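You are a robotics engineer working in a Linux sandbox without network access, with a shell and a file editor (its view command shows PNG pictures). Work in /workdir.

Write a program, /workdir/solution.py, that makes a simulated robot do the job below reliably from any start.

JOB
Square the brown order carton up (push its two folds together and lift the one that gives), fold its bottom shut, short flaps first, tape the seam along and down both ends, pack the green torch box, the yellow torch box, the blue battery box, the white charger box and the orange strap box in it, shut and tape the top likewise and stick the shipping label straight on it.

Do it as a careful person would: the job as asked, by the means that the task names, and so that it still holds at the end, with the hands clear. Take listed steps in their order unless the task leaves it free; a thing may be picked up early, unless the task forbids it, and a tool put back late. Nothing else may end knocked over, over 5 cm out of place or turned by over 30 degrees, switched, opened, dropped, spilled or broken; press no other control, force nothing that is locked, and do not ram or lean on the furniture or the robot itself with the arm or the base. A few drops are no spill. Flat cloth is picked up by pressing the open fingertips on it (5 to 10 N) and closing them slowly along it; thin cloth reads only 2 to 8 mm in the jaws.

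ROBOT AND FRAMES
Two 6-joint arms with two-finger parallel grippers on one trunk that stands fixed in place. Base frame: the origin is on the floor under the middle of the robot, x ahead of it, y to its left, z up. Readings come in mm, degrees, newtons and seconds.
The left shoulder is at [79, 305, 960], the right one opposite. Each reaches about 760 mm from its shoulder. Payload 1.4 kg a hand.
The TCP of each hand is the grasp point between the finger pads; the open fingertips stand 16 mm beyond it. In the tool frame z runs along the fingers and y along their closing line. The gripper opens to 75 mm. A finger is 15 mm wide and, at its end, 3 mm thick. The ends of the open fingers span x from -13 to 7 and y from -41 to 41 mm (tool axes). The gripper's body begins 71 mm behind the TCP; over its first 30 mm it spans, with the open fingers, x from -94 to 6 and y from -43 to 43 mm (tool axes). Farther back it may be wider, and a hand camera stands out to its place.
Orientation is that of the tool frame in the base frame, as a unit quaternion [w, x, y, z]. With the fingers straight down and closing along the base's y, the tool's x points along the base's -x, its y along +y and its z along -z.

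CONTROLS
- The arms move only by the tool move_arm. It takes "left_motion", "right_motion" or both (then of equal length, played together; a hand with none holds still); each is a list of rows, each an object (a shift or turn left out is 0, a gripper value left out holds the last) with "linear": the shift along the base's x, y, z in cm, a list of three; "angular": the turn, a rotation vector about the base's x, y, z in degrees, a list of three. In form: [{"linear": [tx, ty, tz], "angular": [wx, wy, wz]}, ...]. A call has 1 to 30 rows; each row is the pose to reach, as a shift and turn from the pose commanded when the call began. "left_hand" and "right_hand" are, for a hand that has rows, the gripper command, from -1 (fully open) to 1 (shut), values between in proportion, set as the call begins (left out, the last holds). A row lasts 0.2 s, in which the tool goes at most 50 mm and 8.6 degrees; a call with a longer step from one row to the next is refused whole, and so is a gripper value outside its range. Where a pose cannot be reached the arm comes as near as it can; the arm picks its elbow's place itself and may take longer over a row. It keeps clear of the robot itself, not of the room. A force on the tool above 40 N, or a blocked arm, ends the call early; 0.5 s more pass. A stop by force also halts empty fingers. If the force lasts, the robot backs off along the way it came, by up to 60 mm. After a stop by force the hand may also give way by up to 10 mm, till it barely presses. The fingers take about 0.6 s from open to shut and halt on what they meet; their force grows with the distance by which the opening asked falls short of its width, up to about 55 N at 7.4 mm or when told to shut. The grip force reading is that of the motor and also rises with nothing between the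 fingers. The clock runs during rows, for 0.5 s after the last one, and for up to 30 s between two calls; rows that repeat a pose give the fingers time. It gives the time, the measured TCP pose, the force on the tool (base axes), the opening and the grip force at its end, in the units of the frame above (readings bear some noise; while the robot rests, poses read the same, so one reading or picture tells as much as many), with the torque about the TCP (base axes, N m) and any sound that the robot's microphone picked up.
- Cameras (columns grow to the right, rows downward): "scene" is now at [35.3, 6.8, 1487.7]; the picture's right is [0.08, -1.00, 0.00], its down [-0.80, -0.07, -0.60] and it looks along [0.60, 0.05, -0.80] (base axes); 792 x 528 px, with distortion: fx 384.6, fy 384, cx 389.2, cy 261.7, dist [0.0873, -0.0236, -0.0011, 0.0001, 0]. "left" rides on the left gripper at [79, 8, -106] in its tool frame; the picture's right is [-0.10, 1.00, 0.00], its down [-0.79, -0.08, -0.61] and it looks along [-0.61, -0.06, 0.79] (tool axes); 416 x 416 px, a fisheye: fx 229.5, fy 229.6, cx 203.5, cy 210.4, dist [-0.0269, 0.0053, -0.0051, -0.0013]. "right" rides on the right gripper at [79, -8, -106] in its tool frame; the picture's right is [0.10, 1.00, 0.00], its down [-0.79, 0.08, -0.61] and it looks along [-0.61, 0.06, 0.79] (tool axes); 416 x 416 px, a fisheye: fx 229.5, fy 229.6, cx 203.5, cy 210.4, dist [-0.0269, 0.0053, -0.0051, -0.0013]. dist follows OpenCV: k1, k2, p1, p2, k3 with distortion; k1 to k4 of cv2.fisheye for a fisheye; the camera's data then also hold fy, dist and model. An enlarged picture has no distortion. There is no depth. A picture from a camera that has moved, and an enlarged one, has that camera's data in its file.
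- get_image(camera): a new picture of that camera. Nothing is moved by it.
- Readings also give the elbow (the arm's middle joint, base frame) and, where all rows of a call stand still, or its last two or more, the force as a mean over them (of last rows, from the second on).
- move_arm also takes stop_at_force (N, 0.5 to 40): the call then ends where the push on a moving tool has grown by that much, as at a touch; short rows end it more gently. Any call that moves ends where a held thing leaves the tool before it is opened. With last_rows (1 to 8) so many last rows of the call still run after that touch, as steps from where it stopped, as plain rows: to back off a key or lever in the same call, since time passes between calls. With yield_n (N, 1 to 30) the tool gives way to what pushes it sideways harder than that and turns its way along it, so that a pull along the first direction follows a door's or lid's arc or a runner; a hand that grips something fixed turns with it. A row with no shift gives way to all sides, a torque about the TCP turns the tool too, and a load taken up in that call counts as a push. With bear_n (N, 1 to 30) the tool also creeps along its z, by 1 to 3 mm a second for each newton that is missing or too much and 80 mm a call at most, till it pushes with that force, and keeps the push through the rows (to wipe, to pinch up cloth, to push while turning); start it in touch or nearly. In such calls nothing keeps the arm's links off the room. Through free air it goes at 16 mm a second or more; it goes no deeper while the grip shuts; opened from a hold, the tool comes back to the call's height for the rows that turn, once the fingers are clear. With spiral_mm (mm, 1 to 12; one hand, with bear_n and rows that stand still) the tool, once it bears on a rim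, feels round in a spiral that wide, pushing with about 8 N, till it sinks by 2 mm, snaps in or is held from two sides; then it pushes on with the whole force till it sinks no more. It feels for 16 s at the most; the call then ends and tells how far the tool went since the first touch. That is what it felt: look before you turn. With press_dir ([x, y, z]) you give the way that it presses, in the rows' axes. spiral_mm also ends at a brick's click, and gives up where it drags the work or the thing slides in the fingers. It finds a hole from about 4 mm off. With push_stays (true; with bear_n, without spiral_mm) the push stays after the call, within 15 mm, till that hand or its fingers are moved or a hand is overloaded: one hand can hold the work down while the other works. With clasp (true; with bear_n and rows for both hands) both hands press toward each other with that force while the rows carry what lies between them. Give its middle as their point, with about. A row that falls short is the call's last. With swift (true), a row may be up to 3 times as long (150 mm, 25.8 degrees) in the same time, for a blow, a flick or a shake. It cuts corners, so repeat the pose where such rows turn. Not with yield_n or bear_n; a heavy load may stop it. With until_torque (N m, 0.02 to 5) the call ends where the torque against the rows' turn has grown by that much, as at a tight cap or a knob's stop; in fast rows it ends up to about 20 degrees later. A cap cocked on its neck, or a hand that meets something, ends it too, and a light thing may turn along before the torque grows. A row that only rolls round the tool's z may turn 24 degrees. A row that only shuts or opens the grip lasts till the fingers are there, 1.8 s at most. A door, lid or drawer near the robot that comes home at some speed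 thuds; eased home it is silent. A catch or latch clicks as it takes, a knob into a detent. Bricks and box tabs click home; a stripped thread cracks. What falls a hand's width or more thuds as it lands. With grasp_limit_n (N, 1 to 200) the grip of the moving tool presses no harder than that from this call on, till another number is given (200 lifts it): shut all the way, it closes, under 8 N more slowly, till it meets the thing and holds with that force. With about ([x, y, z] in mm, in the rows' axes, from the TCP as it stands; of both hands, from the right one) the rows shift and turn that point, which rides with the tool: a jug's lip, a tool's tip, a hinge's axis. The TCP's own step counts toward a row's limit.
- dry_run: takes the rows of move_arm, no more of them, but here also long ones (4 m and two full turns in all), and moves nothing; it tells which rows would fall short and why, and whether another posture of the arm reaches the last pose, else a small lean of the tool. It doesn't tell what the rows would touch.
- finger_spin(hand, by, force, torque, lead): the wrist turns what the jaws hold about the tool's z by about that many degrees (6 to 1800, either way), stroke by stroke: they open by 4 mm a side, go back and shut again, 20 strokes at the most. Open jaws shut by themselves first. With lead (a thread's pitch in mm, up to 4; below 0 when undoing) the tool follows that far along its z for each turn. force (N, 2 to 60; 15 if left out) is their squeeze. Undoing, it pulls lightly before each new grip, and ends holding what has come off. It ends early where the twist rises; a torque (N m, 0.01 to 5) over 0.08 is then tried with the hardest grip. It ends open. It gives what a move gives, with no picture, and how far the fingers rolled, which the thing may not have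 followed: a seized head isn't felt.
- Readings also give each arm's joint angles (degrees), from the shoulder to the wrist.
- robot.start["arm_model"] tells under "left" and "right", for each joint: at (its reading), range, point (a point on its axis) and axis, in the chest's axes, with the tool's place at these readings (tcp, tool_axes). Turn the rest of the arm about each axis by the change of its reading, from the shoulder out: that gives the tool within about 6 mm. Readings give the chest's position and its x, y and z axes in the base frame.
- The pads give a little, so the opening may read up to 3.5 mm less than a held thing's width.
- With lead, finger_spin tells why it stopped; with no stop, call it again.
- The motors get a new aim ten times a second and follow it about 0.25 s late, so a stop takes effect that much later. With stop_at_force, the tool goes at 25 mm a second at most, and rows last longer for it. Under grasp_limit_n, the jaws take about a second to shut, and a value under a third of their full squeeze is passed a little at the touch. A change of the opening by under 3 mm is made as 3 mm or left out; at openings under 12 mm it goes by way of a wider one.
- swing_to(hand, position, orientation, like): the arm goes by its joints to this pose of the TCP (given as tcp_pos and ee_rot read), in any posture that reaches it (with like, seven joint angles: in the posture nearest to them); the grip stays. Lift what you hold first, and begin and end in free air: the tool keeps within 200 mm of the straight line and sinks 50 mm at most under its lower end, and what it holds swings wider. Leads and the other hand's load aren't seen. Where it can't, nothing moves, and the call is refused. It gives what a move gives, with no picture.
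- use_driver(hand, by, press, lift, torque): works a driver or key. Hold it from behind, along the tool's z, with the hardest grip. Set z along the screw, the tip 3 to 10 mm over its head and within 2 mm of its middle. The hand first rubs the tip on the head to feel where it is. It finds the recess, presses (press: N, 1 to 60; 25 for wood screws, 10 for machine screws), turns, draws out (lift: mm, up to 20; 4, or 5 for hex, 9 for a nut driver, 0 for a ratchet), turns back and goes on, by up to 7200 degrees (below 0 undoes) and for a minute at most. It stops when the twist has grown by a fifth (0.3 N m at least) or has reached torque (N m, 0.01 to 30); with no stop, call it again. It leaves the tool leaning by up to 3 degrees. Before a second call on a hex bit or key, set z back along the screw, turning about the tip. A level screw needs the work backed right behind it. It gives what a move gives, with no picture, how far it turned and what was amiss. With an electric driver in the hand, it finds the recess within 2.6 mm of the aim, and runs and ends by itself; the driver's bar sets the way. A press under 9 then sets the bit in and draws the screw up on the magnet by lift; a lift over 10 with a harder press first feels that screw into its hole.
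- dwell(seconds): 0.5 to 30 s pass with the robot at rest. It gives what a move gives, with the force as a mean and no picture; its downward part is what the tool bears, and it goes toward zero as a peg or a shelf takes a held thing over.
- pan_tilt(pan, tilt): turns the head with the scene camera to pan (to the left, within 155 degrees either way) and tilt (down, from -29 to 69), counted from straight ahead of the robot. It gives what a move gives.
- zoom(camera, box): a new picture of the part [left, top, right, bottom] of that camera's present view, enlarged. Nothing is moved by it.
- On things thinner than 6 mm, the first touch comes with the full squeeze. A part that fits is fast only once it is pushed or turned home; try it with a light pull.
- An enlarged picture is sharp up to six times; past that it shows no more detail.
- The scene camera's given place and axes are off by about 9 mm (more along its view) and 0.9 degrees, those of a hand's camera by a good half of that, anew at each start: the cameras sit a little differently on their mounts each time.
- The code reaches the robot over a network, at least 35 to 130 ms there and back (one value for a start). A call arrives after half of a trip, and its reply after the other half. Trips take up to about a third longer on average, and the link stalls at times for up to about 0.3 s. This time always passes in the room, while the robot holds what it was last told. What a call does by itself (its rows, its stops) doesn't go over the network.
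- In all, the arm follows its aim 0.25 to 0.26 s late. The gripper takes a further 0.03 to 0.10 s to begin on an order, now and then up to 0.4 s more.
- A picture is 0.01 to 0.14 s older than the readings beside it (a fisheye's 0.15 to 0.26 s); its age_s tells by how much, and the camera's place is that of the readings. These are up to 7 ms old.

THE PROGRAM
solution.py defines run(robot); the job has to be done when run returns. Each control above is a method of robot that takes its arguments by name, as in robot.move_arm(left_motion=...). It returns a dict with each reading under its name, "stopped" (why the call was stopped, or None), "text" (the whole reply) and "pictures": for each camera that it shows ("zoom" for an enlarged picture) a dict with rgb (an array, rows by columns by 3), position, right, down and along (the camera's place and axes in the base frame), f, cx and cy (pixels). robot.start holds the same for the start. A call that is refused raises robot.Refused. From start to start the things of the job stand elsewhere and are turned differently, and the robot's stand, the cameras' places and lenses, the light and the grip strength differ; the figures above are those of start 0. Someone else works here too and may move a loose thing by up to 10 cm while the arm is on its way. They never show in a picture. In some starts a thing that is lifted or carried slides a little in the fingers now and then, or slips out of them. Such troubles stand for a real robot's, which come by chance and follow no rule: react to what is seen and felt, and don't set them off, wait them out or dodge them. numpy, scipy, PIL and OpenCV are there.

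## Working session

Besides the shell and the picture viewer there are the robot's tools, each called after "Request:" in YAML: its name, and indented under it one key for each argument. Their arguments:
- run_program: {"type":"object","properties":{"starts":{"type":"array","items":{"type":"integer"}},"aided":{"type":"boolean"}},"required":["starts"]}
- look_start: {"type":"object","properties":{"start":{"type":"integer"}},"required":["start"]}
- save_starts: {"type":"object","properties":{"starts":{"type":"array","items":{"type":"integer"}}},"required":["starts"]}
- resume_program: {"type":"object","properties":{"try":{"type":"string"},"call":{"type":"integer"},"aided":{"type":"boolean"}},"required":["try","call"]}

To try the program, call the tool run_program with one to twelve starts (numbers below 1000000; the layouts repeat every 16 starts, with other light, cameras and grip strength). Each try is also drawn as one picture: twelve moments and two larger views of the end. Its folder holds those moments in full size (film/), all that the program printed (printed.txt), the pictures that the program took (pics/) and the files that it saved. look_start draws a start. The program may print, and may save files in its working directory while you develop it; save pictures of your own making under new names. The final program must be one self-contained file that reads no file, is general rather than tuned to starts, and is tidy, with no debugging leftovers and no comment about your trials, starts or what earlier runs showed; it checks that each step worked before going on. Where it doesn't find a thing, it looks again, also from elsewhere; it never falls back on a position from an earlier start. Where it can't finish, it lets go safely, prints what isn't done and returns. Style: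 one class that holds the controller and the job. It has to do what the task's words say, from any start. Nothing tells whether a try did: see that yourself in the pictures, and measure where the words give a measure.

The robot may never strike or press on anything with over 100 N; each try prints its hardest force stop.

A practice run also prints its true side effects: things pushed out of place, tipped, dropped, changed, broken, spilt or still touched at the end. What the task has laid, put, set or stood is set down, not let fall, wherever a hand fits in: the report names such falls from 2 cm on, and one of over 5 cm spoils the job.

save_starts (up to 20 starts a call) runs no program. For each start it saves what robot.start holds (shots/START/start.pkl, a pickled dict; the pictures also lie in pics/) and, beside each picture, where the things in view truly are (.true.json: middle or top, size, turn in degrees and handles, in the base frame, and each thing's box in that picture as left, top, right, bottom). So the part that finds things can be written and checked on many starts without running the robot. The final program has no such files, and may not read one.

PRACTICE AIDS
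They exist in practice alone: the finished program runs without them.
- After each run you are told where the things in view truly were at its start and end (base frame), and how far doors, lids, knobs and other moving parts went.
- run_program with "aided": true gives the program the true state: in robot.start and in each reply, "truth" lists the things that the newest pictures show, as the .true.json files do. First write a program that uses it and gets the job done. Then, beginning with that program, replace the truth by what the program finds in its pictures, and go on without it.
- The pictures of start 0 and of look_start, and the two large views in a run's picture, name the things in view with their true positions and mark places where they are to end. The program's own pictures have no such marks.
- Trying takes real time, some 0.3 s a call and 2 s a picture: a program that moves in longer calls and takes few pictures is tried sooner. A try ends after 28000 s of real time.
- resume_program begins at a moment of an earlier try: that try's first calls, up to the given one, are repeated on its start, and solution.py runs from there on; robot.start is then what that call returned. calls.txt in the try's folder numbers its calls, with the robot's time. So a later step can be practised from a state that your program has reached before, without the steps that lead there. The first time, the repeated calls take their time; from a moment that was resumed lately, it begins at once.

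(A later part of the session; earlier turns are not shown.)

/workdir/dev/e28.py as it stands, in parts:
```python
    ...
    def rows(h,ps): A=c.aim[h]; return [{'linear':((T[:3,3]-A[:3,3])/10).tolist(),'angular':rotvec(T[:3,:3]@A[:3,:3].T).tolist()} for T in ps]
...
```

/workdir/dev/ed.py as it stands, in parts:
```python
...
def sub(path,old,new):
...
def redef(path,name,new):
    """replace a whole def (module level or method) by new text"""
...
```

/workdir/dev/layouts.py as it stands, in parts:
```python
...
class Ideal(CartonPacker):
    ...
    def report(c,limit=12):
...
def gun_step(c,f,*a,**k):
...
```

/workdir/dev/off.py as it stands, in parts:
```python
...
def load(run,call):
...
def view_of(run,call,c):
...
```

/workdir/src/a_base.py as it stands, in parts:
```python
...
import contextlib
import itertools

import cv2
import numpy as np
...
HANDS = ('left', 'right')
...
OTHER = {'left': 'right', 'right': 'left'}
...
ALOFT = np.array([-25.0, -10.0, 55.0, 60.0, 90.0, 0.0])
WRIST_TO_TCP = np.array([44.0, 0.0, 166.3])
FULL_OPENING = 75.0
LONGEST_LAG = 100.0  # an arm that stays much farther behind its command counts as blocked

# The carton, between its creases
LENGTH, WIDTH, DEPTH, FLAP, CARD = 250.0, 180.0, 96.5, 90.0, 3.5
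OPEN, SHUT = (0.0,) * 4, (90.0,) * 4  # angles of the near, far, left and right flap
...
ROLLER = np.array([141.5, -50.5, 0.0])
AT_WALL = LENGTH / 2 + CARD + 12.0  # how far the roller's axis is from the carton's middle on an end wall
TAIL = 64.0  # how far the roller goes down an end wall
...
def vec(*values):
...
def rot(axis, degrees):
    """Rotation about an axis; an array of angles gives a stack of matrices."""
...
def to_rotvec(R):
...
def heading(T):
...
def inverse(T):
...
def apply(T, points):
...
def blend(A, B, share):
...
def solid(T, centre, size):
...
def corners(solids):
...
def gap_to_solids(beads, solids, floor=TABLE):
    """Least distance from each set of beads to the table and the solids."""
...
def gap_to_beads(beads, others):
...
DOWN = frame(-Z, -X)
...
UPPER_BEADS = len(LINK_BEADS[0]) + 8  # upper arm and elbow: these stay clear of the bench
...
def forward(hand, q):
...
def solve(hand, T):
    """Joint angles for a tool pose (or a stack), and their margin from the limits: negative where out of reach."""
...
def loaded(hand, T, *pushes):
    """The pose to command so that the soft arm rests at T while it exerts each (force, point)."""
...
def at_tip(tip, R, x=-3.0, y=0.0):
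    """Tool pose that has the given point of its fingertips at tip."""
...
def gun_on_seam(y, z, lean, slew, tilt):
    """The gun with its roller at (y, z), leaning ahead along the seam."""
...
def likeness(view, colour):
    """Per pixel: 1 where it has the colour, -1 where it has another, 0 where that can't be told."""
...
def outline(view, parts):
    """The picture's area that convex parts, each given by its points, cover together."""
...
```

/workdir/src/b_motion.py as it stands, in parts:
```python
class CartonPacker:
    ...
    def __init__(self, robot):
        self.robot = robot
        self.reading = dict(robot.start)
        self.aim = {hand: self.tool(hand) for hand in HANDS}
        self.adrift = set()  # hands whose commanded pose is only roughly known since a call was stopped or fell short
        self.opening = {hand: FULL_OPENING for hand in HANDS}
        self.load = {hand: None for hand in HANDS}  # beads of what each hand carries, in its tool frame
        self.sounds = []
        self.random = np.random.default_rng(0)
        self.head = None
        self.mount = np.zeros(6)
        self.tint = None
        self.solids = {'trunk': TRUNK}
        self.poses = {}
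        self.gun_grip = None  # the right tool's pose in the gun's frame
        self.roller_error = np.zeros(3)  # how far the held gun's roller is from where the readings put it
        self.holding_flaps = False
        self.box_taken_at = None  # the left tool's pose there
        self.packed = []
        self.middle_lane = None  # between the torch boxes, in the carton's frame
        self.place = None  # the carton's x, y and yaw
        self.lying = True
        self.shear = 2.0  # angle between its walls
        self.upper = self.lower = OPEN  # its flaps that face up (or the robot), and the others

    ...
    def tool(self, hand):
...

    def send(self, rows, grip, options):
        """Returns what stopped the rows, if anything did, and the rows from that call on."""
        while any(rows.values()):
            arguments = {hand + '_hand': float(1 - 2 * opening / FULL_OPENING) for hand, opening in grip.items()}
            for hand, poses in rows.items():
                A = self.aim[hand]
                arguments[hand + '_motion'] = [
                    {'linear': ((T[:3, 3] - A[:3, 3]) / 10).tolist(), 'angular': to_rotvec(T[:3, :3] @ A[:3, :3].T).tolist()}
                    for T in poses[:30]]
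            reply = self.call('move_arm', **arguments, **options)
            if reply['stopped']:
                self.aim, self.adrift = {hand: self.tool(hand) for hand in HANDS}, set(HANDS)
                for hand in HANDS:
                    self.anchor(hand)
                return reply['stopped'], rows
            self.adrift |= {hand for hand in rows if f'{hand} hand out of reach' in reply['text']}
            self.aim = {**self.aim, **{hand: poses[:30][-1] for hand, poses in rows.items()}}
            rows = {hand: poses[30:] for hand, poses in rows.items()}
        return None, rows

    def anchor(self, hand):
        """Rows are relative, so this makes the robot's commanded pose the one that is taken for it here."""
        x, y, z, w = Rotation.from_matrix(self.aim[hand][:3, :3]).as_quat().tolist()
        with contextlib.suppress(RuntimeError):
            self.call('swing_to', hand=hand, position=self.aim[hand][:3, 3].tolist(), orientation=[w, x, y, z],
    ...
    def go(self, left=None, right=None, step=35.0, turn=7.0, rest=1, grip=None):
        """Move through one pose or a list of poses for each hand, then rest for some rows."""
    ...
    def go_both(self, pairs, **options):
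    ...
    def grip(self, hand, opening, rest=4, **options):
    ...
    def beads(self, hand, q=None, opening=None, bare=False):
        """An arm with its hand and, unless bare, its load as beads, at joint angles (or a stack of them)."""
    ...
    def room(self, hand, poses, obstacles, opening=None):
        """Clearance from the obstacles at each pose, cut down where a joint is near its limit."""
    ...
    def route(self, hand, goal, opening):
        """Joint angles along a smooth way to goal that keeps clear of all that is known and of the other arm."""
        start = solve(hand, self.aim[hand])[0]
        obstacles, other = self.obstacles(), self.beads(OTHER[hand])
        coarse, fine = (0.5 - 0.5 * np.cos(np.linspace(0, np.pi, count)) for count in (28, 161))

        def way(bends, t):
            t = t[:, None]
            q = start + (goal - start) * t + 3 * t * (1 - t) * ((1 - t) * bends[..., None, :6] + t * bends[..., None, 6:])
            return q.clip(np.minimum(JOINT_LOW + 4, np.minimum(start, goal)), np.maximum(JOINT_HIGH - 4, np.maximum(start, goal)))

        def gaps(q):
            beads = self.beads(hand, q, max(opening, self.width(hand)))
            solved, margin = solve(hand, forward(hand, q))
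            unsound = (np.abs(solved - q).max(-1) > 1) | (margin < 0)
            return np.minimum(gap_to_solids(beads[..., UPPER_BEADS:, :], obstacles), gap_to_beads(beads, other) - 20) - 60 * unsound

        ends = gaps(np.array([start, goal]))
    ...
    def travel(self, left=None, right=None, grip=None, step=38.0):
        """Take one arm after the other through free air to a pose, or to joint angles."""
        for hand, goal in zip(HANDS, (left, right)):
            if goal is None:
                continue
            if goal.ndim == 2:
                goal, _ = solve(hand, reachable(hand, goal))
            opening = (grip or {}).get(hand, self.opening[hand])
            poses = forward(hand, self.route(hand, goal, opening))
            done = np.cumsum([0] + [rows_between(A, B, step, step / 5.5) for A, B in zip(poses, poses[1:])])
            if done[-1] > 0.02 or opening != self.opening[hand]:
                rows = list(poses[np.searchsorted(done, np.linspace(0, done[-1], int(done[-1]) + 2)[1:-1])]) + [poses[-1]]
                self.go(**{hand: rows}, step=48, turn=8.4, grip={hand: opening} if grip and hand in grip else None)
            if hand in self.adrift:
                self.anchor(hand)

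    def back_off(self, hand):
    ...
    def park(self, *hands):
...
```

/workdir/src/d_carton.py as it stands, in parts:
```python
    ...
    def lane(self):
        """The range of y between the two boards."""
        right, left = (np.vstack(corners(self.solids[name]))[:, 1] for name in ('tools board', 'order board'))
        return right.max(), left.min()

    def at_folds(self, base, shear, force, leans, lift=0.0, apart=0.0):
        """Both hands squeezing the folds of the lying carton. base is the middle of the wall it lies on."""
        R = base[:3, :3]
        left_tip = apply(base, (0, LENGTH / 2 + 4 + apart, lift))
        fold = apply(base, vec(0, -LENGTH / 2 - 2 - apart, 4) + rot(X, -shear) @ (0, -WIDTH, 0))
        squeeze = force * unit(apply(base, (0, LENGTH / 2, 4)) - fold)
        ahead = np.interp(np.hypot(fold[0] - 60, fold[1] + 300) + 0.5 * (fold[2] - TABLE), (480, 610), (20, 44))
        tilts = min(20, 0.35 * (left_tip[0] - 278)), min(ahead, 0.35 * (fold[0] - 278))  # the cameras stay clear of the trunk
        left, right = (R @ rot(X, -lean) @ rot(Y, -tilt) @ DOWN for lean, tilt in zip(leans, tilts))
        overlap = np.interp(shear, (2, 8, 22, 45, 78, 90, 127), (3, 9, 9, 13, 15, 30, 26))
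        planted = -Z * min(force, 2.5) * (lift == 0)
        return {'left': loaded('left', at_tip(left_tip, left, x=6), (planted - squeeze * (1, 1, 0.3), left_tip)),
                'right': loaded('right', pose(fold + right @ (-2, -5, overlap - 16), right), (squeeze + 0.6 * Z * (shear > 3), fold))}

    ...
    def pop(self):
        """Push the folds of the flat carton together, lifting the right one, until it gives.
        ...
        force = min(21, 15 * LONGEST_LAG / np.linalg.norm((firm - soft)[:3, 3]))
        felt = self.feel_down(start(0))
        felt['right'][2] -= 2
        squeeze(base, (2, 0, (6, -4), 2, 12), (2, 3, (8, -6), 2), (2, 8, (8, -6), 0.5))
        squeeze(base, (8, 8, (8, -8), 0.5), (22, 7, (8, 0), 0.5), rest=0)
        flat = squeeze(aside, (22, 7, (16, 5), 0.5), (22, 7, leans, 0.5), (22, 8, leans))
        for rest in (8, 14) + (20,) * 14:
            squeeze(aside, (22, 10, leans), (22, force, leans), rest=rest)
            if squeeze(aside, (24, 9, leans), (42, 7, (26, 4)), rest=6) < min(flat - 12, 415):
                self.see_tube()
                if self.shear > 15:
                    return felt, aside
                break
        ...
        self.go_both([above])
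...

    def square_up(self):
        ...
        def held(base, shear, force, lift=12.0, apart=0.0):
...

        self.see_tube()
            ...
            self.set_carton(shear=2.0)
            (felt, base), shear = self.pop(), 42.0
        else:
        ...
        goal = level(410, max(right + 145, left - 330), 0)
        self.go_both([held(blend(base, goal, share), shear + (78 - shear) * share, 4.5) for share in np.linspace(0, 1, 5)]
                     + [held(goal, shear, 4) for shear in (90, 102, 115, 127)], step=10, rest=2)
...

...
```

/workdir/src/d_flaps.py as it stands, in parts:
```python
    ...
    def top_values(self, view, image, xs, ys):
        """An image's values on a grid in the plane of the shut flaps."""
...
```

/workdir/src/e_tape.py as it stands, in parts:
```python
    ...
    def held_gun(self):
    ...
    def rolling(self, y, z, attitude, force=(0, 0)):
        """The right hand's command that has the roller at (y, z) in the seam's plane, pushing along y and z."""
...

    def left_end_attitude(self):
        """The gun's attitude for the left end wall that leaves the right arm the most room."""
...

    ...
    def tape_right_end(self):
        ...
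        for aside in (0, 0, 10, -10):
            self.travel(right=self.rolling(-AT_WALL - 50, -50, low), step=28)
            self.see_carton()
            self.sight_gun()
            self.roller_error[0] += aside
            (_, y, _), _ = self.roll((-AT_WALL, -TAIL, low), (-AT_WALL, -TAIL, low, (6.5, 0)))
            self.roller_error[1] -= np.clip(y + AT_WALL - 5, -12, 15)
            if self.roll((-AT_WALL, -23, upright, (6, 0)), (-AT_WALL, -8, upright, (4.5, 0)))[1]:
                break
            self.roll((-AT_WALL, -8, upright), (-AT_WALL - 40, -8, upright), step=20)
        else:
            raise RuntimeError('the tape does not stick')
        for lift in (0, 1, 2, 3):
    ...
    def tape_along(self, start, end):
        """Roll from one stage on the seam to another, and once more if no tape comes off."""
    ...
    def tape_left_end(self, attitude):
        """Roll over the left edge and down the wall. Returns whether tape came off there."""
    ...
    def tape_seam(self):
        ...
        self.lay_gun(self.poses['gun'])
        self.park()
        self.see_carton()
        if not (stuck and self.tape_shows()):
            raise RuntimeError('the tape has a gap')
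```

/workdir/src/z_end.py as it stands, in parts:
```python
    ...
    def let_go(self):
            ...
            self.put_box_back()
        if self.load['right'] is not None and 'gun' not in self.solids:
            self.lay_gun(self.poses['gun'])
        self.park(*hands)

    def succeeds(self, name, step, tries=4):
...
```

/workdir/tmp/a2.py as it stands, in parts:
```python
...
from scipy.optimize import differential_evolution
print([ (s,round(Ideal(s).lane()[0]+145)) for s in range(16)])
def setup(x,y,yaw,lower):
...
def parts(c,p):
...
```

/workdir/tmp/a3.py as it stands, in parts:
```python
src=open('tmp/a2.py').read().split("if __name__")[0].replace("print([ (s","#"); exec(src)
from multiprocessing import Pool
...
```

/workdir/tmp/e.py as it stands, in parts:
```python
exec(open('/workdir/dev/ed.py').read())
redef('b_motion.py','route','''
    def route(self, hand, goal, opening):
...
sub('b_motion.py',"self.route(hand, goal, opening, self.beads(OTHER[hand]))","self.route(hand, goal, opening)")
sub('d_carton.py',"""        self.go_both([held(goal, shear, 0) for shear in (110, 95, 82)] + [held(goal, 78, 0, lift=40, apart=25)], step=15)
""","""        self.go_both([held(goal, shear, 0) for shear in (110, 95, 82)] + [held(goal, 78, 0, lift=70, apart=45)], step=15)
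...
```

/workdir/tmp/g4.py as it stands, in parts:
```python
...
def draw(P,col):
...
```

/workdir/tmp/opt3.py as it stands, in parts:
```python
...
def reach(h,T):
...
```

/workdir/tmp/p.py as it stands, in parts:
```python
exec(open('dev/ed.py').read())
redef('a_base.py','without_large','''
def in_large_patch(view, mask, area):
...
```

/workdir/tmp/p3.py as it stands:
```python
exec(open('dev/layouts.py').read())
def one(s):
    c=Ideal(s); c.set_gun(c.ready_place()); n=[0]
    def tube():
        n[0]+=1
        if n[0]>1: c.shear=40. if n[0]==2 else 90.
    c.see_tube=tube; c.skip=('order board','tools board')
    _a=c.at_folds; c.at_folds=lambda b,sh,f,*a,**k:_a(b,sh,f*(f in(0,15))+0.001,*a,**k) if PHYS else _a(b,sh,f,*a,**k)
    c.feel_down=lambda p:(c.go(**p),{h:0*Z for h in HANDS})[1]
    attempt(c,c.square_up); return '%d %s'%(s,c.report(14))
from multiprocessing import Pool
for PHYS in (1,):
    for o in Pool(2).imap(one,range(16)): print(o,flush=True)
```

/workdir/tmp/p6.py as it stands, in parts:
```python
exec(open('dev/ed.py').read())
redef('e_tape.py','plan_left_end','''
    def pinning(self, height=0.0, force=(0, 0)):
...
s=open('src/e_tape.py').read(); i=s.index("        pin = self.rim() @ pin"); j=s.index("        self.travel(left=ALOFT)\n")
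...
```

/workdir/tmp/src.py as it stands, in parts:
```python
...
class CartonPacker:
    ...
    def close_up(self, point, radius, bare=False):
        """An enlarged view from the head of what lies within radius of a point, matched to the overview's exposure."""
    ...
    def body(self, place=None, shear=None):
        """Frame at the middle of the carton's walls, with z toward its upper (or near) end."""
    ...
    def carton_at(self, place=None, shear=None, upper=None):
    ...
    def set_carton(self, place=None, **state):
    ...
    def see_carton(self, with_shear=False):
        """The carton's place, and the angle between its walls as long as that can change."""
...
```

```bash
cd /workdir && cat > dev/ov.py <<'EOF'
# overlay: python3 dev/ov.py run call... : picture | score with the estimate (red) after that call
exec(open('/workdir/dev/off.py').read())
def near_view(run,call):
    c=load(run,call-1); v=view_of(run,call,c)
    class R:
        Refused=Exception
    c.call=lambda *a,**k:{'pictures':{'zoom':dict(view_of(run,call,type('o',(),{'mount':np.zeros(6)})))}}
    return c
if __name__=='__main__':
    run=sys.argv[1]; rows=[]
    for call in map(int,sys.argv[2:]):
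        c=near_view(run,call); v=c.close_up(vec(*c.place[:2],c.body((0,0,0))[2,3]),260); d=load(run,call)
        im=v['rgb'][...,::-1].copy(); s=likeness(v,'brown'); sc=cv2.cvtColor((127+127*s).astype(np.uint8),cv2.COLOR_GRAY2BGR)
        for sol,col in ((d.carton_at(),(0,0,255)),(c.solids['card'],(255,0,0))):
            cn,_=cv2.findContours((outline(v,corners(sol))>127).astype(np.uint8),cv2.RETR_EXTERNAL,cv2.CHAIN_APPROX_NONE)
            for x in (im,sc): cv2.drawContours(x,cn,-1,col,1)
        rows.append(np.vstack([im,sc]))
    cv2.imwrite('tmp/s.png',np.hstack(rows)); print(np.hstack(rows).shape)
EOF
python3 dev/ov.py 136_start24 152 155 175 179
```

```text
(524, 1584, 3)
```

View /workdir/tmp/s.png

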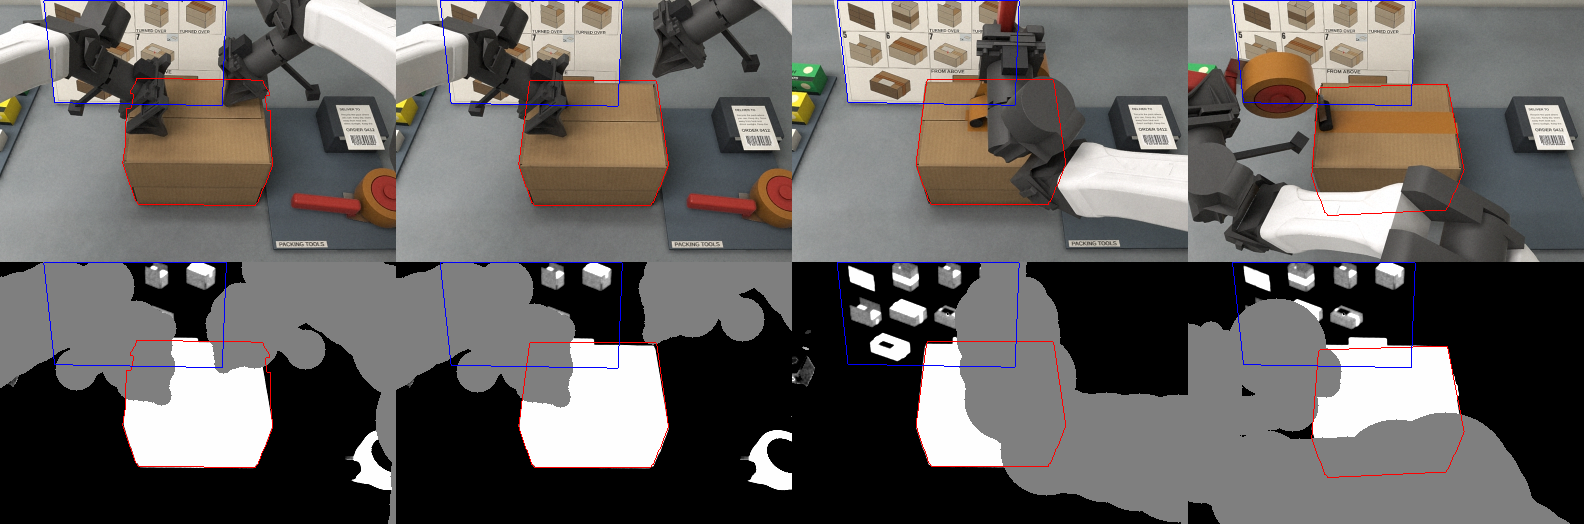

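```bash
cd /workdir && cat > tmp/a4.py <<'EOF'
exec(open('dev/ov.py').read().split("if __name__")[0])
def seam_fix(self,view):
    xs, ys = np.arange(-60, 61), np.arange(-115, 116, 5)
    light, tape, seen = (self.top_values(view, image, xs, ys) for image in (view['tones'][2], likeness(view, 'tape'), view['unhidden']))
    score = cv2.blur(tape.clip(0), (49, 1)) + 2 * (cv2.blur(light, (11, 1)) - light).clip(0, 0.1) * seen * (tape < 0)
    def merit(change):
        shift, turn = change
        return score[np.arange(len(ys)), np.round(60 + shift - ys * np.radians(turn)).astype(int)].sum() - 0.002 * shift ** 2 - 0.03 * turn ** 2
    b=max(itertools.product(range(-18, 19), np.arange(-5, 5.1, 0.5)), key=merit)
    return b,merit(b),score
ims=[]
for run in sorted(os.path.basename(p) for p in glob.glob('runs/1[0-9][0-9]_*')):
    if int(run[:3])<int(sys.argv[1]) or not os.path.exists('runs/%s/log.txt'%run): continue
    for l in open('runs/%s/log.txt'%run):
        m=re.match(r"#(\d+) see_carton .*'err', array\(\[ *([-0-9.]+) *, *([-0-9.]+) *,.*\), ([-0-9.]+), ",l)
        if not m: continue
        call=int(m[1])
        try: d=load(run,call)
        except Exception: continue
        if d.upper!=SHUT or d.lying or d.done not in (4,5,9,10): continue
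        try:
            c=near_view(run,call); v=c.close_up(vec(*c.place[:2],c.body((0,0,0))[2,3]),260)
        except Exception as e: continue
        (s,t),mer,score=seam_fix(d,v); ex,ew=float(m[2]),float(m[4])
        print(run[:3],run[9:],call,'err %.0f %.1f -> %.0f %.1f  m %.1f'%(ex,ew,ex+s,ew+t,mer),end=' | '); ims.append((255*score.clip(0,1)**.5).astype(np.uint8))
        if len(ims)%3==0: print()
while len(ims)%10: ims.append(0*ims[0])
cv2.imwrite('tmp/s.png',np.vstack([np.hstack(ims[i:i+10]) for i in range(0,len(ims),10)]))
EOF
python3 tmp/a4.py 118 | tail -32
```

```text
127 16 130 err 2 0.4 -> -1 0.4  m 6.6 | 127 16 140 err 2 0.8 -> -0 0.3  m 6.6 | 127 16 150 err 5 0.8 -> 1 1.3  m 1.8 | 
127 16 154 err -2 0.7 -> -0 0.7  m 41.2 | 130 24 225 err 5 0.2 -> 19 -1.3  m 6.1 | 136 16 138 err 2 -0.2 -> -1 -0.2  m 6.6 | 
136 16 148 err 2 0.3 -> -1 -0.2  m 6.6 | 136 16 158 err 6 1.6 -> 2 2.1  m 1.6 | 136 16 162 err -2 0.6 -> -0 0.1  m 41.4 | 
136 16 179 err 2 1.5 -> 1 0.0  m 45.0 | 136 18 135 err 2 -0.2 -> 2 -1.2  m 5.9 | 136 18 145 err 3 0.2 -> 2 0.2  m 6.1 | 
136 18 155 err 6 0.2 -> 3 0.7  m 0.3 | 136 18 159 err 0 0.2 -> 2 0.2  m 40.7 | 136 24 155 err 7 0.4 -> 1 0.4  m 6.5 | 
136 24 165 err 7 1.0 -> 1 1.0  m 6.5 | 136 24 175 err 9 1.1 -> 3 1.1  m 2.7 | 136 24 179 err -5 3.6 -> 2 1.1  m 38.3 | 
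136 24 207 err 6 0.4 -> 2 0.4  m 45.5 | 136 24 214 err 6 0.1 -> 2 0.1  m 37.4 | 136 24 225 err 6 0.3 -> 2 0.3  m 30.7 | 
136 24 235 err 6 0.9 -> 2 0.9  m 14.0 | 136 24 239 err -5 3.2 -> 1 0.7  m 38.2 | 136 31 194 err -2 -0.3 -> 11 -0.3  m 3.9 | 
136 31 205 err -2 -0.2 -> 11 -0.2  m 3.8 | 136 31 216 err 2 -0.4 -> 2 0.6  m 0.9 | 136 31 223 err -3 0.7 -> 0 0.7  m 40.3 | 
136 31 248 err 1 -0.4 -> 1 -0.4  m 45.2 | 
```

```bash
cd /workdir && python3 dev/picn.py 3 520 crop=200,80,600,400 130_start24:225 136_start31:194 136_start31:216 2>&1 | tail -2; cp tmp/s.png tmp/s2.png;  python3 tmp/a4.py 118 >/dev/null; python3 -c "
import cv2,numpy as np
a=cv2.imread('tmp/s.png'); b=cv2.imread('tmp/s2.png'); w=max(a.shape[1],b.shape[1])
cv2.imwrite('tmp/s.png',np.vstack([np.pad(x,((0,0),(0,w-x.shape[1]),(0,0))) for x in (a,b)]))"
```

```text
(no output)
```

View /workdir/tmp/s.png

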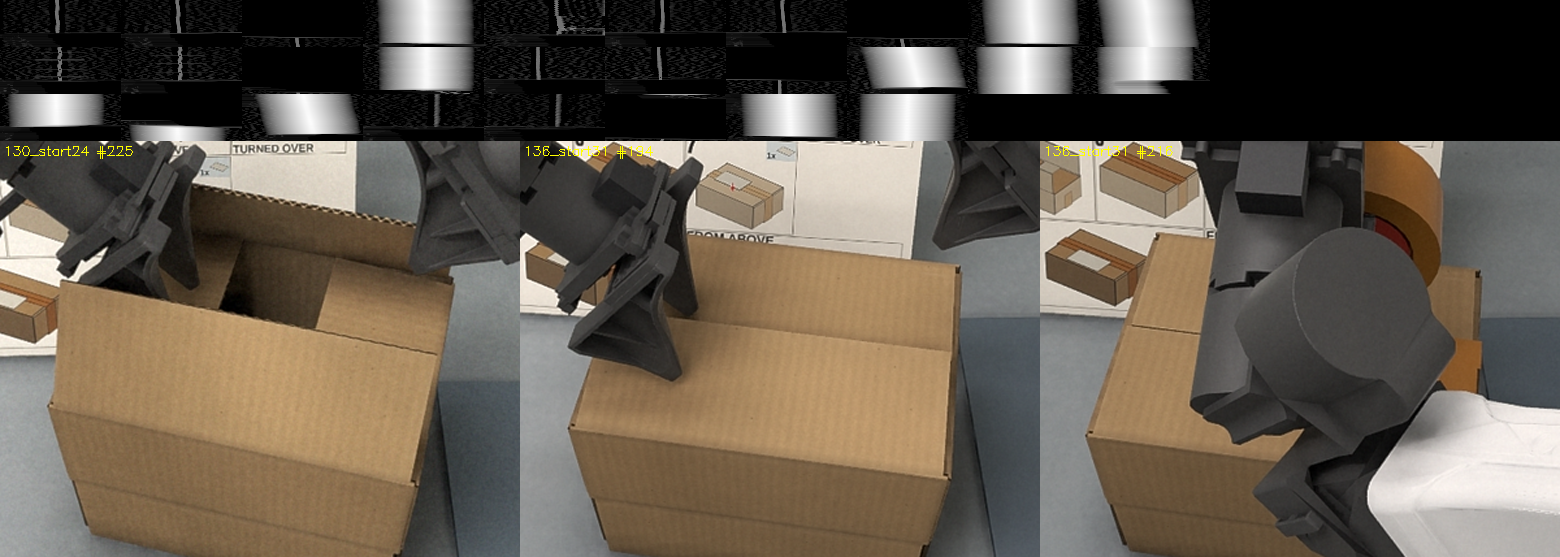

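```bash
cd /workdir && cat dev/ed.py && cat > tmp/ed1.py <<'EOF'
exec(open('dev/ed.py').read())
redef('e_tape.py','pinning','''    def see_seam(self):
        """The shut carton's place, set right by its seam: the tape on it or, as a raised flap's edge only seems farther, a near dark line."""
        def merit(change):
            shift, turn = change
            columns = np.round(shift - xs[0] - ys * np.radians(turn)).astype(int)
            return score[np.arange(len(ys)), columns].sum() - 0.002 * shift ** 2 - 0.05 * turn ** 2

        view, xs, ys = self.see_carton(), np.arange(-60, 61), np.arange(-115, 116, 5)
        light, tape, seen = (self.top_values(view, image, xs, ys) for image in (view['tones'][2], likeness(view, 'tape'), view['unhidden']))
        line = (cv2.blur(light, (11, 1)) - light).clip(0, 0.1) * seen * (tape < 0) * (xs < 6)
        score = cv2.blur(tape.clip(0), (49, 1)) + 2 * line
        shift, turn = max(itertools.product(range(-18, 19), np.arange(-5, 5.1, 0.5)), key=merit)
        self.set_carton(self.place + vec(*shift * self.rim()[:2, 0], turn))

    def pinning(self, stance, height=0.0, force=(0, 0)):
        """The left hand pinning the carton by its seam, from above the right arm."""
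        y, slew, pitch, roll = stance
        rim = self.rim()
        tip = apply(rim, (-6, y, CARD / 2 + height))
        T = at_tip(tip, rot(Z, slew) @ rot(Y, -pitch) @ DOWN @ rot(Z, roll))
        return loaded('left', T, (rim[:3, :3] @ vec(0, *force), tip))
''')
redef('e_tape.py','left_end_attitude','''    def plan_left_end(self):
        """The gun's attitude for the left end wall and the pinning hand's stance that leave the arms the most room.

        The robot keeps the commanded poses apart, so there has to be room between those as well as between the true ones.
        """
        seam, obstacles = self.seam(), self.obstacles('carton')
        carton = [solid(seam, (0, 0, -100), (WIDTH, LENGTH, 200))]
        stages = ((128, 12, (1, -3.5)), (147, 0, (0.5, -1.5)), (AT_WALL, -TAIL, (-7, -1.5)), (AT_WALL + 3, -TAIL + 8, (0, 0)))
        usual, spread = vec(58, 10, -2, -14, -18, 45, -10), vec(2.5, 6, 2.5, 10, 10, 3, 12)

        def lacks(change):
            attitude, stance = np.split(usual + spread * change, [3])
            true = [seam @ gun_on_seam(y, z, *attitude) @ self.gun_grip for y, z, _ in stages]
            q, margins = solve('right', np.array([true, [self.rolling(y, z, attitude, force) for y, z, force in stages]]))
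            right, commanded = self.beads('right', q, bare=True)
            left = self.beads('left', solve('left', np.array([self.pinning(stance), self.pinning(stance, 0, (3, -9))]))[0], 0)
            rooms = (gap_to_beads(commanded, left[1]) - 14, gap_to_beads(right, left[0]) - 8, 3 * margins.min(0),
                     2 * gap_to_solids(right[:, UPPER_BEADS:], obstacles), 2 * gap_to_solids(right[:, UPPER_BEADS:], carton))
            return np.concatenate([((28 - np.ravel(rooms)).clip(0) ** 2) / 20, 1.5 * change])

        change = least_squares(lacks, np.full(7, 0.1), bounds=(-2, 2), diff_step=0.3, max_nfev=15).x
        return np.split(usual + spread * change, [3])
''')
sub('e_tape.py','''        self.see_carton()
        attitude = self.left_end_attitude()
        self.roll((50, 12, attitude, (0, -5.5)))
        self.tape_along((55, 12, attitude), (110, 12, attitude))
        self.see_carton()
        self.travel(left=self.pinning(30))
        self.go(left=[self.pinning(), self.pinning(0, (0, -8)), self.pinning(0, (3, -9))], step=8, rest=2)
        stuck = self.tape_left_end(attitude)
        self.go(left=[self.pinning(), self.pinning(30)], step=12, grip={'left': 6})
''','''        attitude, _ = self.plan_left_end()
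        self.roll((50, 12, attitude, (0, -5.5)))
        self.see_seam()
        self.tape_along((55, 12, attitude), (110, 12, attitude))
        self.see_seam()
        attitude, stance = self.plan_left_end()
        self.roll((110, 12, attitude, (0, -6)))
        self.travel(left=self.pinning(stance, 30))
        self.go(left=[self.pinning(stance, 0, force) for force in ((0, 0), (0, -8), (3, -9))], step=8, rest=2)
        stuck = self.tape_left_end(attitude)
        self.go(left=[self.pinning(stance), self.pinning(stance, 30)], step=12, grip={'left': 6})
''')
sub('e_tape.py','''            self.travel(right=self.rolling(-AT_WALL - 50, -50, low), step=28)
            self.see_carton()''','''            self.travel(right=self.rolling(-AT_WALL - 50, -50, low), step=28)
            self.see_seam()''')
sub('e_tape.py','''        self.park()
        self.see_carton()
        if not (stuck''','''        self.park()
        self.see_seam()
        if not (stuck''')
sub('z_end.py','''        if self.load['right'] is not None and 'gun' not in self.solids:
''','''        if self.load['right'] is not None and 'gun' not in self.solids:
            if not self.holding_flaps:
                self.travel(left=ALOFT)
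''')
EOF
python3 tmp/ed1.py && cat > tmp/a5.py <<'EOF'
src=open('tmp/a2.py').read().split("if __name__")[0].replace("print([ (s","#"); exec(src)
def one(a):
    c=setup(*a); t=time.process_time(); att,st=c.plan_left_end(); t=time.process_time()-t
    return '%s %s %s %s %.1fs'%(a[:3],att.round(),st.round(),{k:round(v) for k,v in parts(c,np.r_[att,-6,st]).items()},t)
from multiprocessing import Pool
for o in Pool(2).imap(one,((425,45,3,OPEN),(425,50,6,OPEN),(410,-10,0,OPEN),(420,10,-7,OPEN),(425,-30,0,OPEN),(440,0,5,OPEN),(455,45,3,SHUT),(455,0,0,SHUT),(440,0,0,SHUT),(470,50,6,SHUT))): print(o,flush=True)
EOF
python3 tmp/a5.py
```

```text
import re,sys
def sub(path,old,new):
    p='/workdir/src/'+path; s=open(p).read(); assert s.count(old)==1,(s.count(old),old[:60]); open(p,'w').write(s.replace(old,new))
def redef(path,name,new):
    """replace a whole def (module level or method) by new text"""
    p='/workdir/src/'+path; s=open(p).read(); m=re.search(r'^( *)def %s\(.*?(?=^\1(?:def |class |# -|[A-Z_]+ = )|^(?:def |class |# -)|\Z)'%name,s,re.S|re.M); assert m,name
    tail='\n\n' if m.group(1) else '\n\n\n'
    open(p,'w').write(s[:m.start()]+(new.strip('\n')+tail if new else '')+s[m.end():])
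(425, 45, 3) [57. 15. -1.] [-11. -13.  47.  -5.] {'cmd': -2, 'act': 11, 'ik': 21, 'rbox': 34, 'ltop': 34, 'trunk': 74} 0.6s
(425, 50, 6) [57. 12. -0.] [-10. -15.  47.  -8.] {'cmd': -4, 'act': 8, 'ik': 17, 'rbox': 43, 'ltop': 35, 'trunk': 70} 0.4s
(410, -10, 0) [60.  6. -1.] [  3. -22.  45. -14.] {'cmd': 6, 'act': 23, 'ik': 31, 'rbox': 68, 'ltop': 36, 'trunk': 68} 0.5s
(420, 10, -7) [56. 17. -4.] [-13. -15.  43. -11.] {'cmd': 8, 'act': 24, 'ik': 29, 'rbox': 23, 'ltop': 38, 'trunk': 67} 0.4s
(425, -30, 0) [61.  5. -3.] [ -4. -25.  46. -18.] {'cmd': 5, 'act': 24, 'ik': 52, 'rbox': 72, 'ltop': 35, 'trunk': 63} 0.4s
(440, 0, 5) [60.  4. -2.] [ -4. -18.  48. -14.] {'cmd': 5, 'act': 21, 'ik': 30, 'rbox': 73, 'ltop': 32, 'trunk': 69} 0.7s
(455, 45, 3) [54. 17. -1.] [-6. -6. 50.  5.] {'cmd': 3, 'act': 15, 'ik': 20, 'rbox': 48, 'ltop': 31, 'trunk': 19} 0.4s
(455, 0, 0) [57. 12. -2.] [-13. -16.  45.  -9.] {'cmd': 11, 'act': 24, 'ik': 27, 'rbox': 67, 'ltop': 37, 'trunk': 17} 0.4s
(440, 0, 0) [58. 12. -1.] [-12. -17.  45.  -9.] {'cmd': 8, 'act': 19, 'ik': 25, 'rbox': 71, 'ltop': 36, 'trunk': 13} 0.4s
(470, 50, 6) [56. 17. -2.] [-3. -3. 50.  7.] {'cmd': 1, 'act': 22, 'ik': 20, 'rbox': 53, 'ltop': 31, 'trunk': 16} 0.6s
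```

```bash
cd /workdir && grep -h -o "out of reach.*" runs/1[23]*/log.txt | sed -E 's/[0-9.]+/N/g' | sort | uniq -c | sort -rn | cut -c1-220 | head; cat > tmp/ed2.py <<'EOF'
exec(open('dev/ed.py').read())
redef('b_motion.py','send','''    def send(self, rows, grip, options):
        """Returns what stopped the rows, if anything did, and the rows from that call on."""
        while any(rows.values()):
            arguments = {hand + '_hand': float(1 - 2 * opening / FULL_OPENING) for hand, opening in grip.items()}
            for hand, poses in rows.items():
                A = self.aim[hand]
                arguments[hand + '_motion'] = [
                    {'linear': ((T[:3, 3] - A[:3, 3]) / 10).tolist(), 'angular': to_rotvec(T[:3, :3] @ A[:3, :3].T).tolist()}
                    for T in poses[:30]]
            reply = self.call('move_arm', **arguments, **options)
            shortfalls, done = re.findall(r'(left|right) hand out of reach.*?row (\\d+).*?short by ([\\d.]+) mm', reply['text']), 30
            for hand, row, distance in shortfalls:
                self.drift[hand] += float(distance) + 1
                done = min(done, int(row))
            if reply['stopped'] or shortfalls and max(self.drift.values()) > 30:
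                self.aim, self.drift = {hand: self.tool(hand) for hand in HANDS}, dict.fromkeys(HANDS, 1.0)
                self.anchor(*HANDS)
                return reply['stopped'] or 'an arm cannot go where it should', rows
            self.aim = {**self.aim, **{hand: poses[:done][-1] for hand, poses in rows.items()}}
            rows = {hand: poses[done:] for hand, poses in rows.items()}
            if not shortfalls:
                self.anchor(*rows)
        return None, rows
''')
redef('b_motion.py','anchor','''    def anchor(self, *hands):
        """Rows are relative, so where the robot's commanded pose has drifted from the aim, this brings it back."""
        for hand in filter(self.drift.get, hands):
            x, y, z, w = Rotation.from_matrix(self.aim[hand][:3, :3]).as_quat().tolist()
            with contextlib.suppress(RuntimeError):
                self.call('swing_to', hand=hand, position=self.aim[hand][:3, 3].tolist(), orientation=[w, x, y, z],
                          like=self.reading[hand + '_joint angles'])
                self.drift[hand] = 0.0
''')
sub('b_motion.py','''        self.adrift = set()  # hands whose commanded pose is only roughly known since a call was stopped or fell short
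''','''        self.drift = dict.fromkeys(HANDS, 0.0)  # how far a commanded pose may be from the aim since rows fell short
''')
sub('b_motion.py','''            if hand in self.adrift:
                self.anchor(hand)
''','')
sub('a_base.py','import itertools\n','import itertools\nimport re\n')
EOF
python3 tmp/ed2.py; sed -n '/STEP 1/,/STEP 2/p' runs/136_start31/log.txt | sed -E 's/<(_roll|succeeds):[0-9]+//; s/  +/ /g' | cut -c1-170 | head -24; sed -n '/^#8[5-9] /p;/^#9[0-8] /p' runs/136_start31/log.txt | sed -E 's/<(_roll|succeeds):[0-9]+//; s/  +/ /g' | cut -c1-190 | tail -12
```

```text
     26 out of reach, approached as far as the arm can: row N (row N: the arm would meet the other arm; short by N mm and N degrees)']
      4 out of reach, approached as far as the arm can: row N (row N: the arm would meet the robot's body; short by N mm and N degrees)"]
      4 out of reach, approached as far as the arm can') feel_down:N<pop:N<square_up:N
      3 out of reach, approached as far as the arm can: row N (row N: joint N at its end (N is at the shoulder); short by N mm and N degrees)']
      2 out of reach, approached as far as the arm can') fold_flaps:N
      1 out of reach, approached as far as the arm can: row N (row N: the arm would meet the other arm; short by N mm and N degrees)', 'heard: rip']
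      1 out of reach, approached as far as the arm can') roll:N<_roll:N<tape_left_end:N<tape_seam:N
#35 STEP 1 lay the tape gun ready t=18
#36 zoom close_up:866<locate:919 (([336.0, 176.0, 742.0], -98.0, 0), '')
#37 travel:819<take_gun:1429 r p [ 367.6 -238.8 856.7] lag [ 0.3 1.9 -0.7] F [ 0.4 -0.3 0.4] w 60.1 q [ 11 11 121 33 92 7]
#38 zoom close_up:866<locate:919 (([336.0, 176.0, 742.0], -98.0, 0), 'kbf 0 ktf 0 kw 178 ftf 0')
#38 see_gun gun [ 419.2 -216.7 777. ] err [0.2 0.3 0. ] 0.5
#39 descend:731<take_gun:1433 r p [ 368.6 -237.5 813.3] lag [-0.6 0.6 -2.3] F [-0.1 -0.9 1. ] w 60.1 q [ 11 17 125 23 92 7]
#40 descend:734<take_gun:1433 r p [ 368.5 -236.7 790.8] lag [-1.2 0.4 -2.1] F [-0.4 0.2 1.2] w 60.1 q [ 12 20 127 18 92 7]
#41 descend:734<take_gun:1433 r p [ 368. -236.3 769.5] lag [-0.7 -0. -0.8] F [ 0.3 -0.7 0.5] w 60.1 q [ 12 24 128 13 92 7]
#42 grip:727<take_gun:1434 r p [ 367.2 -237. 769.3] lag [ 0.2 0.7 -0.6] F [-1. 0.4 1.9] w 22.1 q [ 12 24 128 13 92 7]
#43 take_gun:1439<lay_gun_ready:1471 r p [ 367. -237.6 837.4] lag [18.9 5.3 13.6] F [-0.6 -0.8 -4.8] w 21.8 q [ 12 14 123 29 92 8]
#44 travel:819<lay_gun:1447 r p [ 431.4 -210.8 943.2] lag [ -90.7 -116.4 -108.6] F [-14.6 17. 28. ] w 23.5 q [ 3 0 122 26 81 79]
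#45 ! lay_gun:1448<lay_gun_ready:1473 ['stopped in row 2 (right hand): the force on the tool passed its limit at 42 N (the readings are from after the stop); the commande
#47 Trouble ('stopped in row 2 (right hand): the force on the tool passed its limit at 42 N (the readings are from after the stop); the commanded pose is now the measured
#48 back_off:830<let_go:1951 l p [ 116.1 566.5 1047.3] lag [ 0. 0. -0.1] F [ 0.8 -0.3 0.7] w 0.0 q [-75 0 89 80 90 -20]
#49 back_off:830<let_go:1951 r p [ 438.3 -199.7 958.1] lag [ 1.3 -0.1 1. ] F [ 0. 0.2 -0.2] w 21.8 q [ 3 0 122 23 78 75]
#50 travel:819<lay_gun:1447 r p [ 377.6 -238.2 837.2] lag [8.1 5.9 3.5] F [-0.2 -0.7 -1.9] w 21.8 q [ 11 14 123 26 93 8]
#51 lay_gun:1448<let_go:1955 r p [ 406.3 -234.2 782.9] lag [-41. -2.9 -16.4] F [-0.1 -0.5 2.6] w 21.8 q [ 12 23 127 6 93 6]
#52 grip:727<lay_gun:1450 r p [ 375.4 -237.4 772.3] lag [-8.4 0.4 -5.2] F [-1.1 0.3 1. ] w 59.8 q [ 12 23 128 11 93 7]
#53 lay_gun:1452<let_go:1955 r p [ 366.9 -237.6 849.2] lag [0.7 0.7 3.1] F [ 0.7 0.2 -0.8] w 59.8 q [ 12 12 121 32 92 8]
#54 travel:819<park:833 l p [ 116.1 566.4 1048.5] lag [-0.2 0.5 0.4] F [ 1.1 -0.7 -0.4] w 0.0 q [-75 0 88 80 90 -20]
#55 travel:819<park:833 r p [ 114.6 -567. 1046.7] lag [1.4 0.1 2.2] F [ 0.6 -1.9 1.2] w 59.8 q [-75 0 88 80 90 -20]
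#56 get_image overview:850 (([336.0, 176.0, 742.0], -98.0, 0), '')
#56 STEP 1 lay the tape gun ready t=68
#57 zoom close_up:866<locate:919 (([336.0, 176.0, 742.0], -98.0, 0), '')
#91 squeeze:1129<pop:1143 r p [ 312.4 -148.4 813.6] lag [31.3 84.9 14.4] F [ -0.4 -13.1 3.7] w 0.0 q [ 33 20 120 36 102 39]
#92 squeeze:1129<pop:1144 l p [347.8 272.3 755.9] lag [-15.5 -26.2 6.2] F [ 0.3 6.6 -0.8] w 0.0 q [-10 26 136 5 61 -8]
#92 squeeze:1129<pop:1144 r p [ 311. -129.1 858.4] lag [11.3 40.8 6. ] F [-0.7 -6.1 2. ] w 0.0 q [ 35 15 115 45 101 41]
#93 zoom close_up:866<see_tube:974 (([336.0, 141.0, 745.0], -98.0, 2), 'kbf 0.5 ktf 0 kw 145.1 fbf 1.2 lbf -1.2 ltf 0 lw 34.9 rbf 0.5')
#93 see_tube [327.2 68.1 -7.9] 33.8 None
#95 square_up:1172 l p [406.4 149.4 759.5] lag [ 0.5 -4.8 10.8] F [ 0.5 1.2 -4.3] w 0.0 q [ 1 45 129 -30 36 30]
#95 square_up:1172 r p [425.2 -2.6 898.1] lag [-11. 2.3 -32.9] F [-1.7 -1.3 8.2] w 0.0 q [ 48 42 68 57 124 39]
#97 square_up:1175 l p [408.7 190. 825.1] lag [1.6 1.4 2.3] F [-0.1 -0.3 0.1] w 0.0 q [ 4 21 124 10 62 15]
#97 square_up:1175 r p [ 430. -210.2 935.6] lag [-18.7 4.8 -21.1] F [ 0.6 -0.5 6.4] w 0.0 q [ 19 14 100 44 107 15]
#98 zoom close_up:866<see_tube:974 (([414.0, -37.0, 742.0], -87.0, 0), 'kbf 0.5 ktf 0 kw 106.2 lbf -1.2 ltf 0 lw 73.8 rbf 0.5 rw 73.8')
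#98 see_tube [415.2 -63.7 2.5] 74.2 ('err', array([ 0.2, -1.2, -0.4]), -0.2, 73.8)
#98 Trouble ('the carton is not square') square_up:1179
```

```bash
cd /workdir && ls runs/136_start31/film | tr '\n' ' '; python3 - <<'EOF'
import cv2,glob,numpy as np
fs=sorted(glob.glob('/workdir/runs/136_start31/film/*.png'))[2:5]
ims=[cv2.imread(f) for f in fs]; print([i.shape for i in ims])
cv2.imwrite('/workdir/tmp/s.png',np.hstack([cv2.resize(i,(560,int(560*i.shape[0]/i.shape[1]))) for i in ims]))
EOF
cat > tmp/a6.py <<'EOF'
exec(open('dev/off.py').read()); exec(open('dev/draw.py').read())
c=load('136_start31',43); d=load('136_start31',44)
print(c.poses['gun'][:3,3],heading(c.poses['gun']),d.aim['right'][:3,3],d.tool('right')[:3,3],solve('right',d.aim['right'])[0],solve('right',d.tool('right'))[0])
print('held',d.held_gun()[:3,3],heading(d.held_gun()),'roller',apply(d.held_gun(),ROLLER),'handle end',apply(d.held_gun(),(-150,-17,0)),'label',c.poses['label'][:3,3])
goal=solve('right',d.aim['right'])[0]
Q=c.route('right',goal,0)
for q in Q[::16]:
    T=forward('right',q); B=c.beads('right',q); print(q.round(),T[:3,3].round(),round(gap_to_solids(B[UPPER_BEADS:],c.solids['feeder'],0)),apply(T@inverse(c.gun_grip),ROLLER).round())
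EOF
python3 tmp/a6.py; sed -n 44,46p runs/136_start31/calls.txt | cut -c1-300
```

```text
00_0s.png 01_16s.png 02_26s.png 03_48s.png 04_74s.png 05_112s.png 06_147s.png 07_217s.png 08_273s.png 09_384s.png 10_455s.png 11_510s.png [(400, 640, 3), (400, 640, 3), (400, 640, 3)]
[ 419.2  -216.72  777.  ] 3.5396395401038334 [ 348.03 -319.68  836.48] [ 431.4 -210.8  943.2] [ -2.87   9.85 127.08  39.13 106.49  84.07] [  3.17   0.33 121.83  26.01  81.04  78.85]
held [ 464.05 -256.26  945.72] -64.45123154024908 roller [ 482.46 -391.89  883.77] handle end [ 387.6  -129.02  973.19] label [ 492.74 -370.82  823.  ]
[ 12.  12. 122.  27.  92.   7.] [ 385. -233.  851.] 51 [ 580. -254.  872.]
[ 12.  12. 122.  27.  92.   9.] [ 385. -231.  852.] 49 [ 579. -257.  874.]
[ 12.  11. 122.  28.  93.  15.] [ 385. -229.  858.] 44 [ 576. -273.  881.]
[ 11.   8. 122.  29.  95.  23.] [ 383. -233.  870.] 43 [ 564. -307.  895.]
[  9.   4. 123.  33.  98.  34.] [ 377. -247.  886.] 42 [ 535. -362.  913.]
[  6.  -1. 124.  37. 101.  46.] [ 366. -270.  900.] 42 [ 487. -424.  926.]
[  2.  -3. 125.  41. 104.  58.] [ 355. -293.  902.] 43 [ 429. -475.  925.]
[ -1.  -1. 126.  42. 106.  69.] [ 349. -310.  890.] 35 [ 380. -504.  910.]
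[ -2.   3. 127.  41. 107.  77.] [ 348. -318.  868.] 21 [ 347. -515.  884.]
[ -3.   8. 127.  40. 107.  82.] [ 348. -320.  846.] 11 [ 329. -516.  859.]
[ -3.  10. 127.  39. 106.  84.] [ 348. -320.  836.] 9 [ 323. -515.  849.]
44 48.0 s move_arm
45 48.9 s move_arm
46 49.7 s swing_to
```

View /workdir/runs/136_start31/film/03_48s.png

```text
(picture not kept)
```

```bash
cd /workdir && cat > tmp/ed3.py <<'EOF'
exec(open('dev/ed.py').read())
sub('b_motion.py','''            return np.minimum(gap_to_solids(beads[..., UPPER_BEADS:, :], obstacles), gap_to_beads(beads, other) - 20) - 60 * unsound
''','''            return np.minimum(gap_to_solids(beads[..., UPPER_BEADS:, :] - sag, obstacles), gap_to_beads(beads, other) - 20) - 60 * unsound
''')
sub('b_motion.py','''        obstacles, other = self.obstacles(), self.beads(OTHER[hand])
''','''        obstacles, other = self.obstacles(), self.beads(OTHER[hand])
        sag = vec(0, 0, 0 if self.load[hand] is None else LOAD_SAG[hand], 0)
''')
sub('a_base.py','''FULL_OPENING = 75.0
''','''FULL_OPENING = 75.0
LOAD_SAG = {'left': 10.0, 'right': 38.0}  # how far a box, and the tape gun, hang below their commanded places
''')
sub('d_carton.py','(2, 8, 22, 45, 78, 90, 127), (3, 9, 9, 13, 15, 30, 26)','(2, 8, 22, 35, 78, 90, 127), (3, 9, 9, 15, 22, 30, 26)')
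sub('d_carton.py','(42, 7, (26, 4))','(37, 7.7, (26, 4))')
sub('d_carton.py','self.pop(), 42.0','self.pop(), 37.0')
sub('d_carton.py','''        self.go_both([held(blend(base, goal, share), shear + (78 - shear) * share, 4.5) for share in np.linspace(0, 1, 5)]''',
'''        self.go_both([held(blend(base, goal, share), shear + (78 - shear) * share, 6.5 - 2 * share) for share in np.linspace(0, 1, 5)]''')
EOF
python3 tmp/ed3.py; cat > tmp/t9.py <<'EOF'
exec(open('dev/layouts.py').read())
def one(s):
    c=Ideal(s); c.skip=('gun','tools board'); gun_step(c,c.lay_gun_ready); r=c.report(25); gun_step(c,c.put_gun_back)
    return '%d %s | %s'%(s,r,c.report(25))
from multiprocessing import Pool
for o in Pool(2).imap(one,range(16)): print(o[:260],flush=True)
EOF
python3 tmp/t9.py; python3 tmp/p3.py | cut -c1-150 | tail -17
```

```text
0 travel:1453: feeder=25; lay_gun:1454: feeder=18 | take_gun:1445: feeder=23
1  | 
2 travel:1453: feeder=18; lay_gun:1454: feeder=13 | take_gun:1445: feeder=17
3  | 
4  | 
5  | 
6  | 
7 travel:1453: feeder=24; lay_gun:1454: feeder=19 | take_gun:1445: feeder=23
8 travel:1453: feeder=24; lay_gun:1454: feeder=20 | take_gun:1445: feeder=23
9  | 
10 travel:1453: feeder=18; lay_gun:1454: feeder=12 | take_gun:1445: feeder=17
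11 travel:1453: feeder=11; lay_gun:1454: feeder=5 | take_gun:1445: feeder=9
12  | 
13  | 
14  | 
15 travel:1453: feeder=9; lay_gun:1454: feeder=4 | take_gun:1445: feeder=8
0 ERR the carton did not open [('square_up', 1171), ('pop', 1157)]: ik=-99
1 ERR the carton did not open [('square_up', 1171), ('pop', 1157)]: ik=-99
2 <lambda>:9: green=7; pop:1145: green=9; pop:1146: green=10; pop:1147: green=8 yellow=14; pop:1149: green=8 yellow=14; pop:1150: green=8 yellow=14; p
3 ERR the carton did not open [('square_up', 1171), ('pop', 1157)]: ik=-99
4 ERR the carton did not open [('square_up', 1171), ('pop', 1157)]: ik=-99
5 ERR the carton did not open [('square_up', 1171), ('pop', 1157)]: ik=-99
6 ERR the carton did not open [('square_up', 1171), ('pop', 1157)]: ik=-99
7 ERR the carton did not open [('square_up', 1171), ('pop', 1157)]: ik=-99
8 ERR the carton did not open [('square_up', 1171), ('pop', 1157)]: ik=-99
9 ERR the carton did not open [('square_up', 1171), ('pop', 1157)]: ik=-99
10 <lambda>:9: gun=13; pop:1145: gun=12; pop:1155: gun=13; ERR the carton did not open [('square_up', 1171), ('pop', 1157)]: ik=-99
11 ERR the carton did not open [('square_up', 1171), ('pop', 1157)]: ik=-99
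12 ERR the carton did not open [('square_up', 1171), ('pop', 1157)]: ik=-99
13 ERR the carton did not open [('square_up', 1171), ('pop', 1157)]: ik=-99
14 <lambda>:9: white=7; pop:1145: white=9; pop:1155: white=10; ERR the carton did not open [('square_up', 1171), ('pop', 1157)]: ik=-99
15 <lambda>:9: trunk=7; pop:1145: trunk=7; pop:1146: trunk=8; pop:1155: trunk=7; ERR the carton did not open [('square_up', 1171), ('pop', 1157)]: ik=
```

```bash
cd /workdir && python3 dev/build.py
```

```text
(no output)
```

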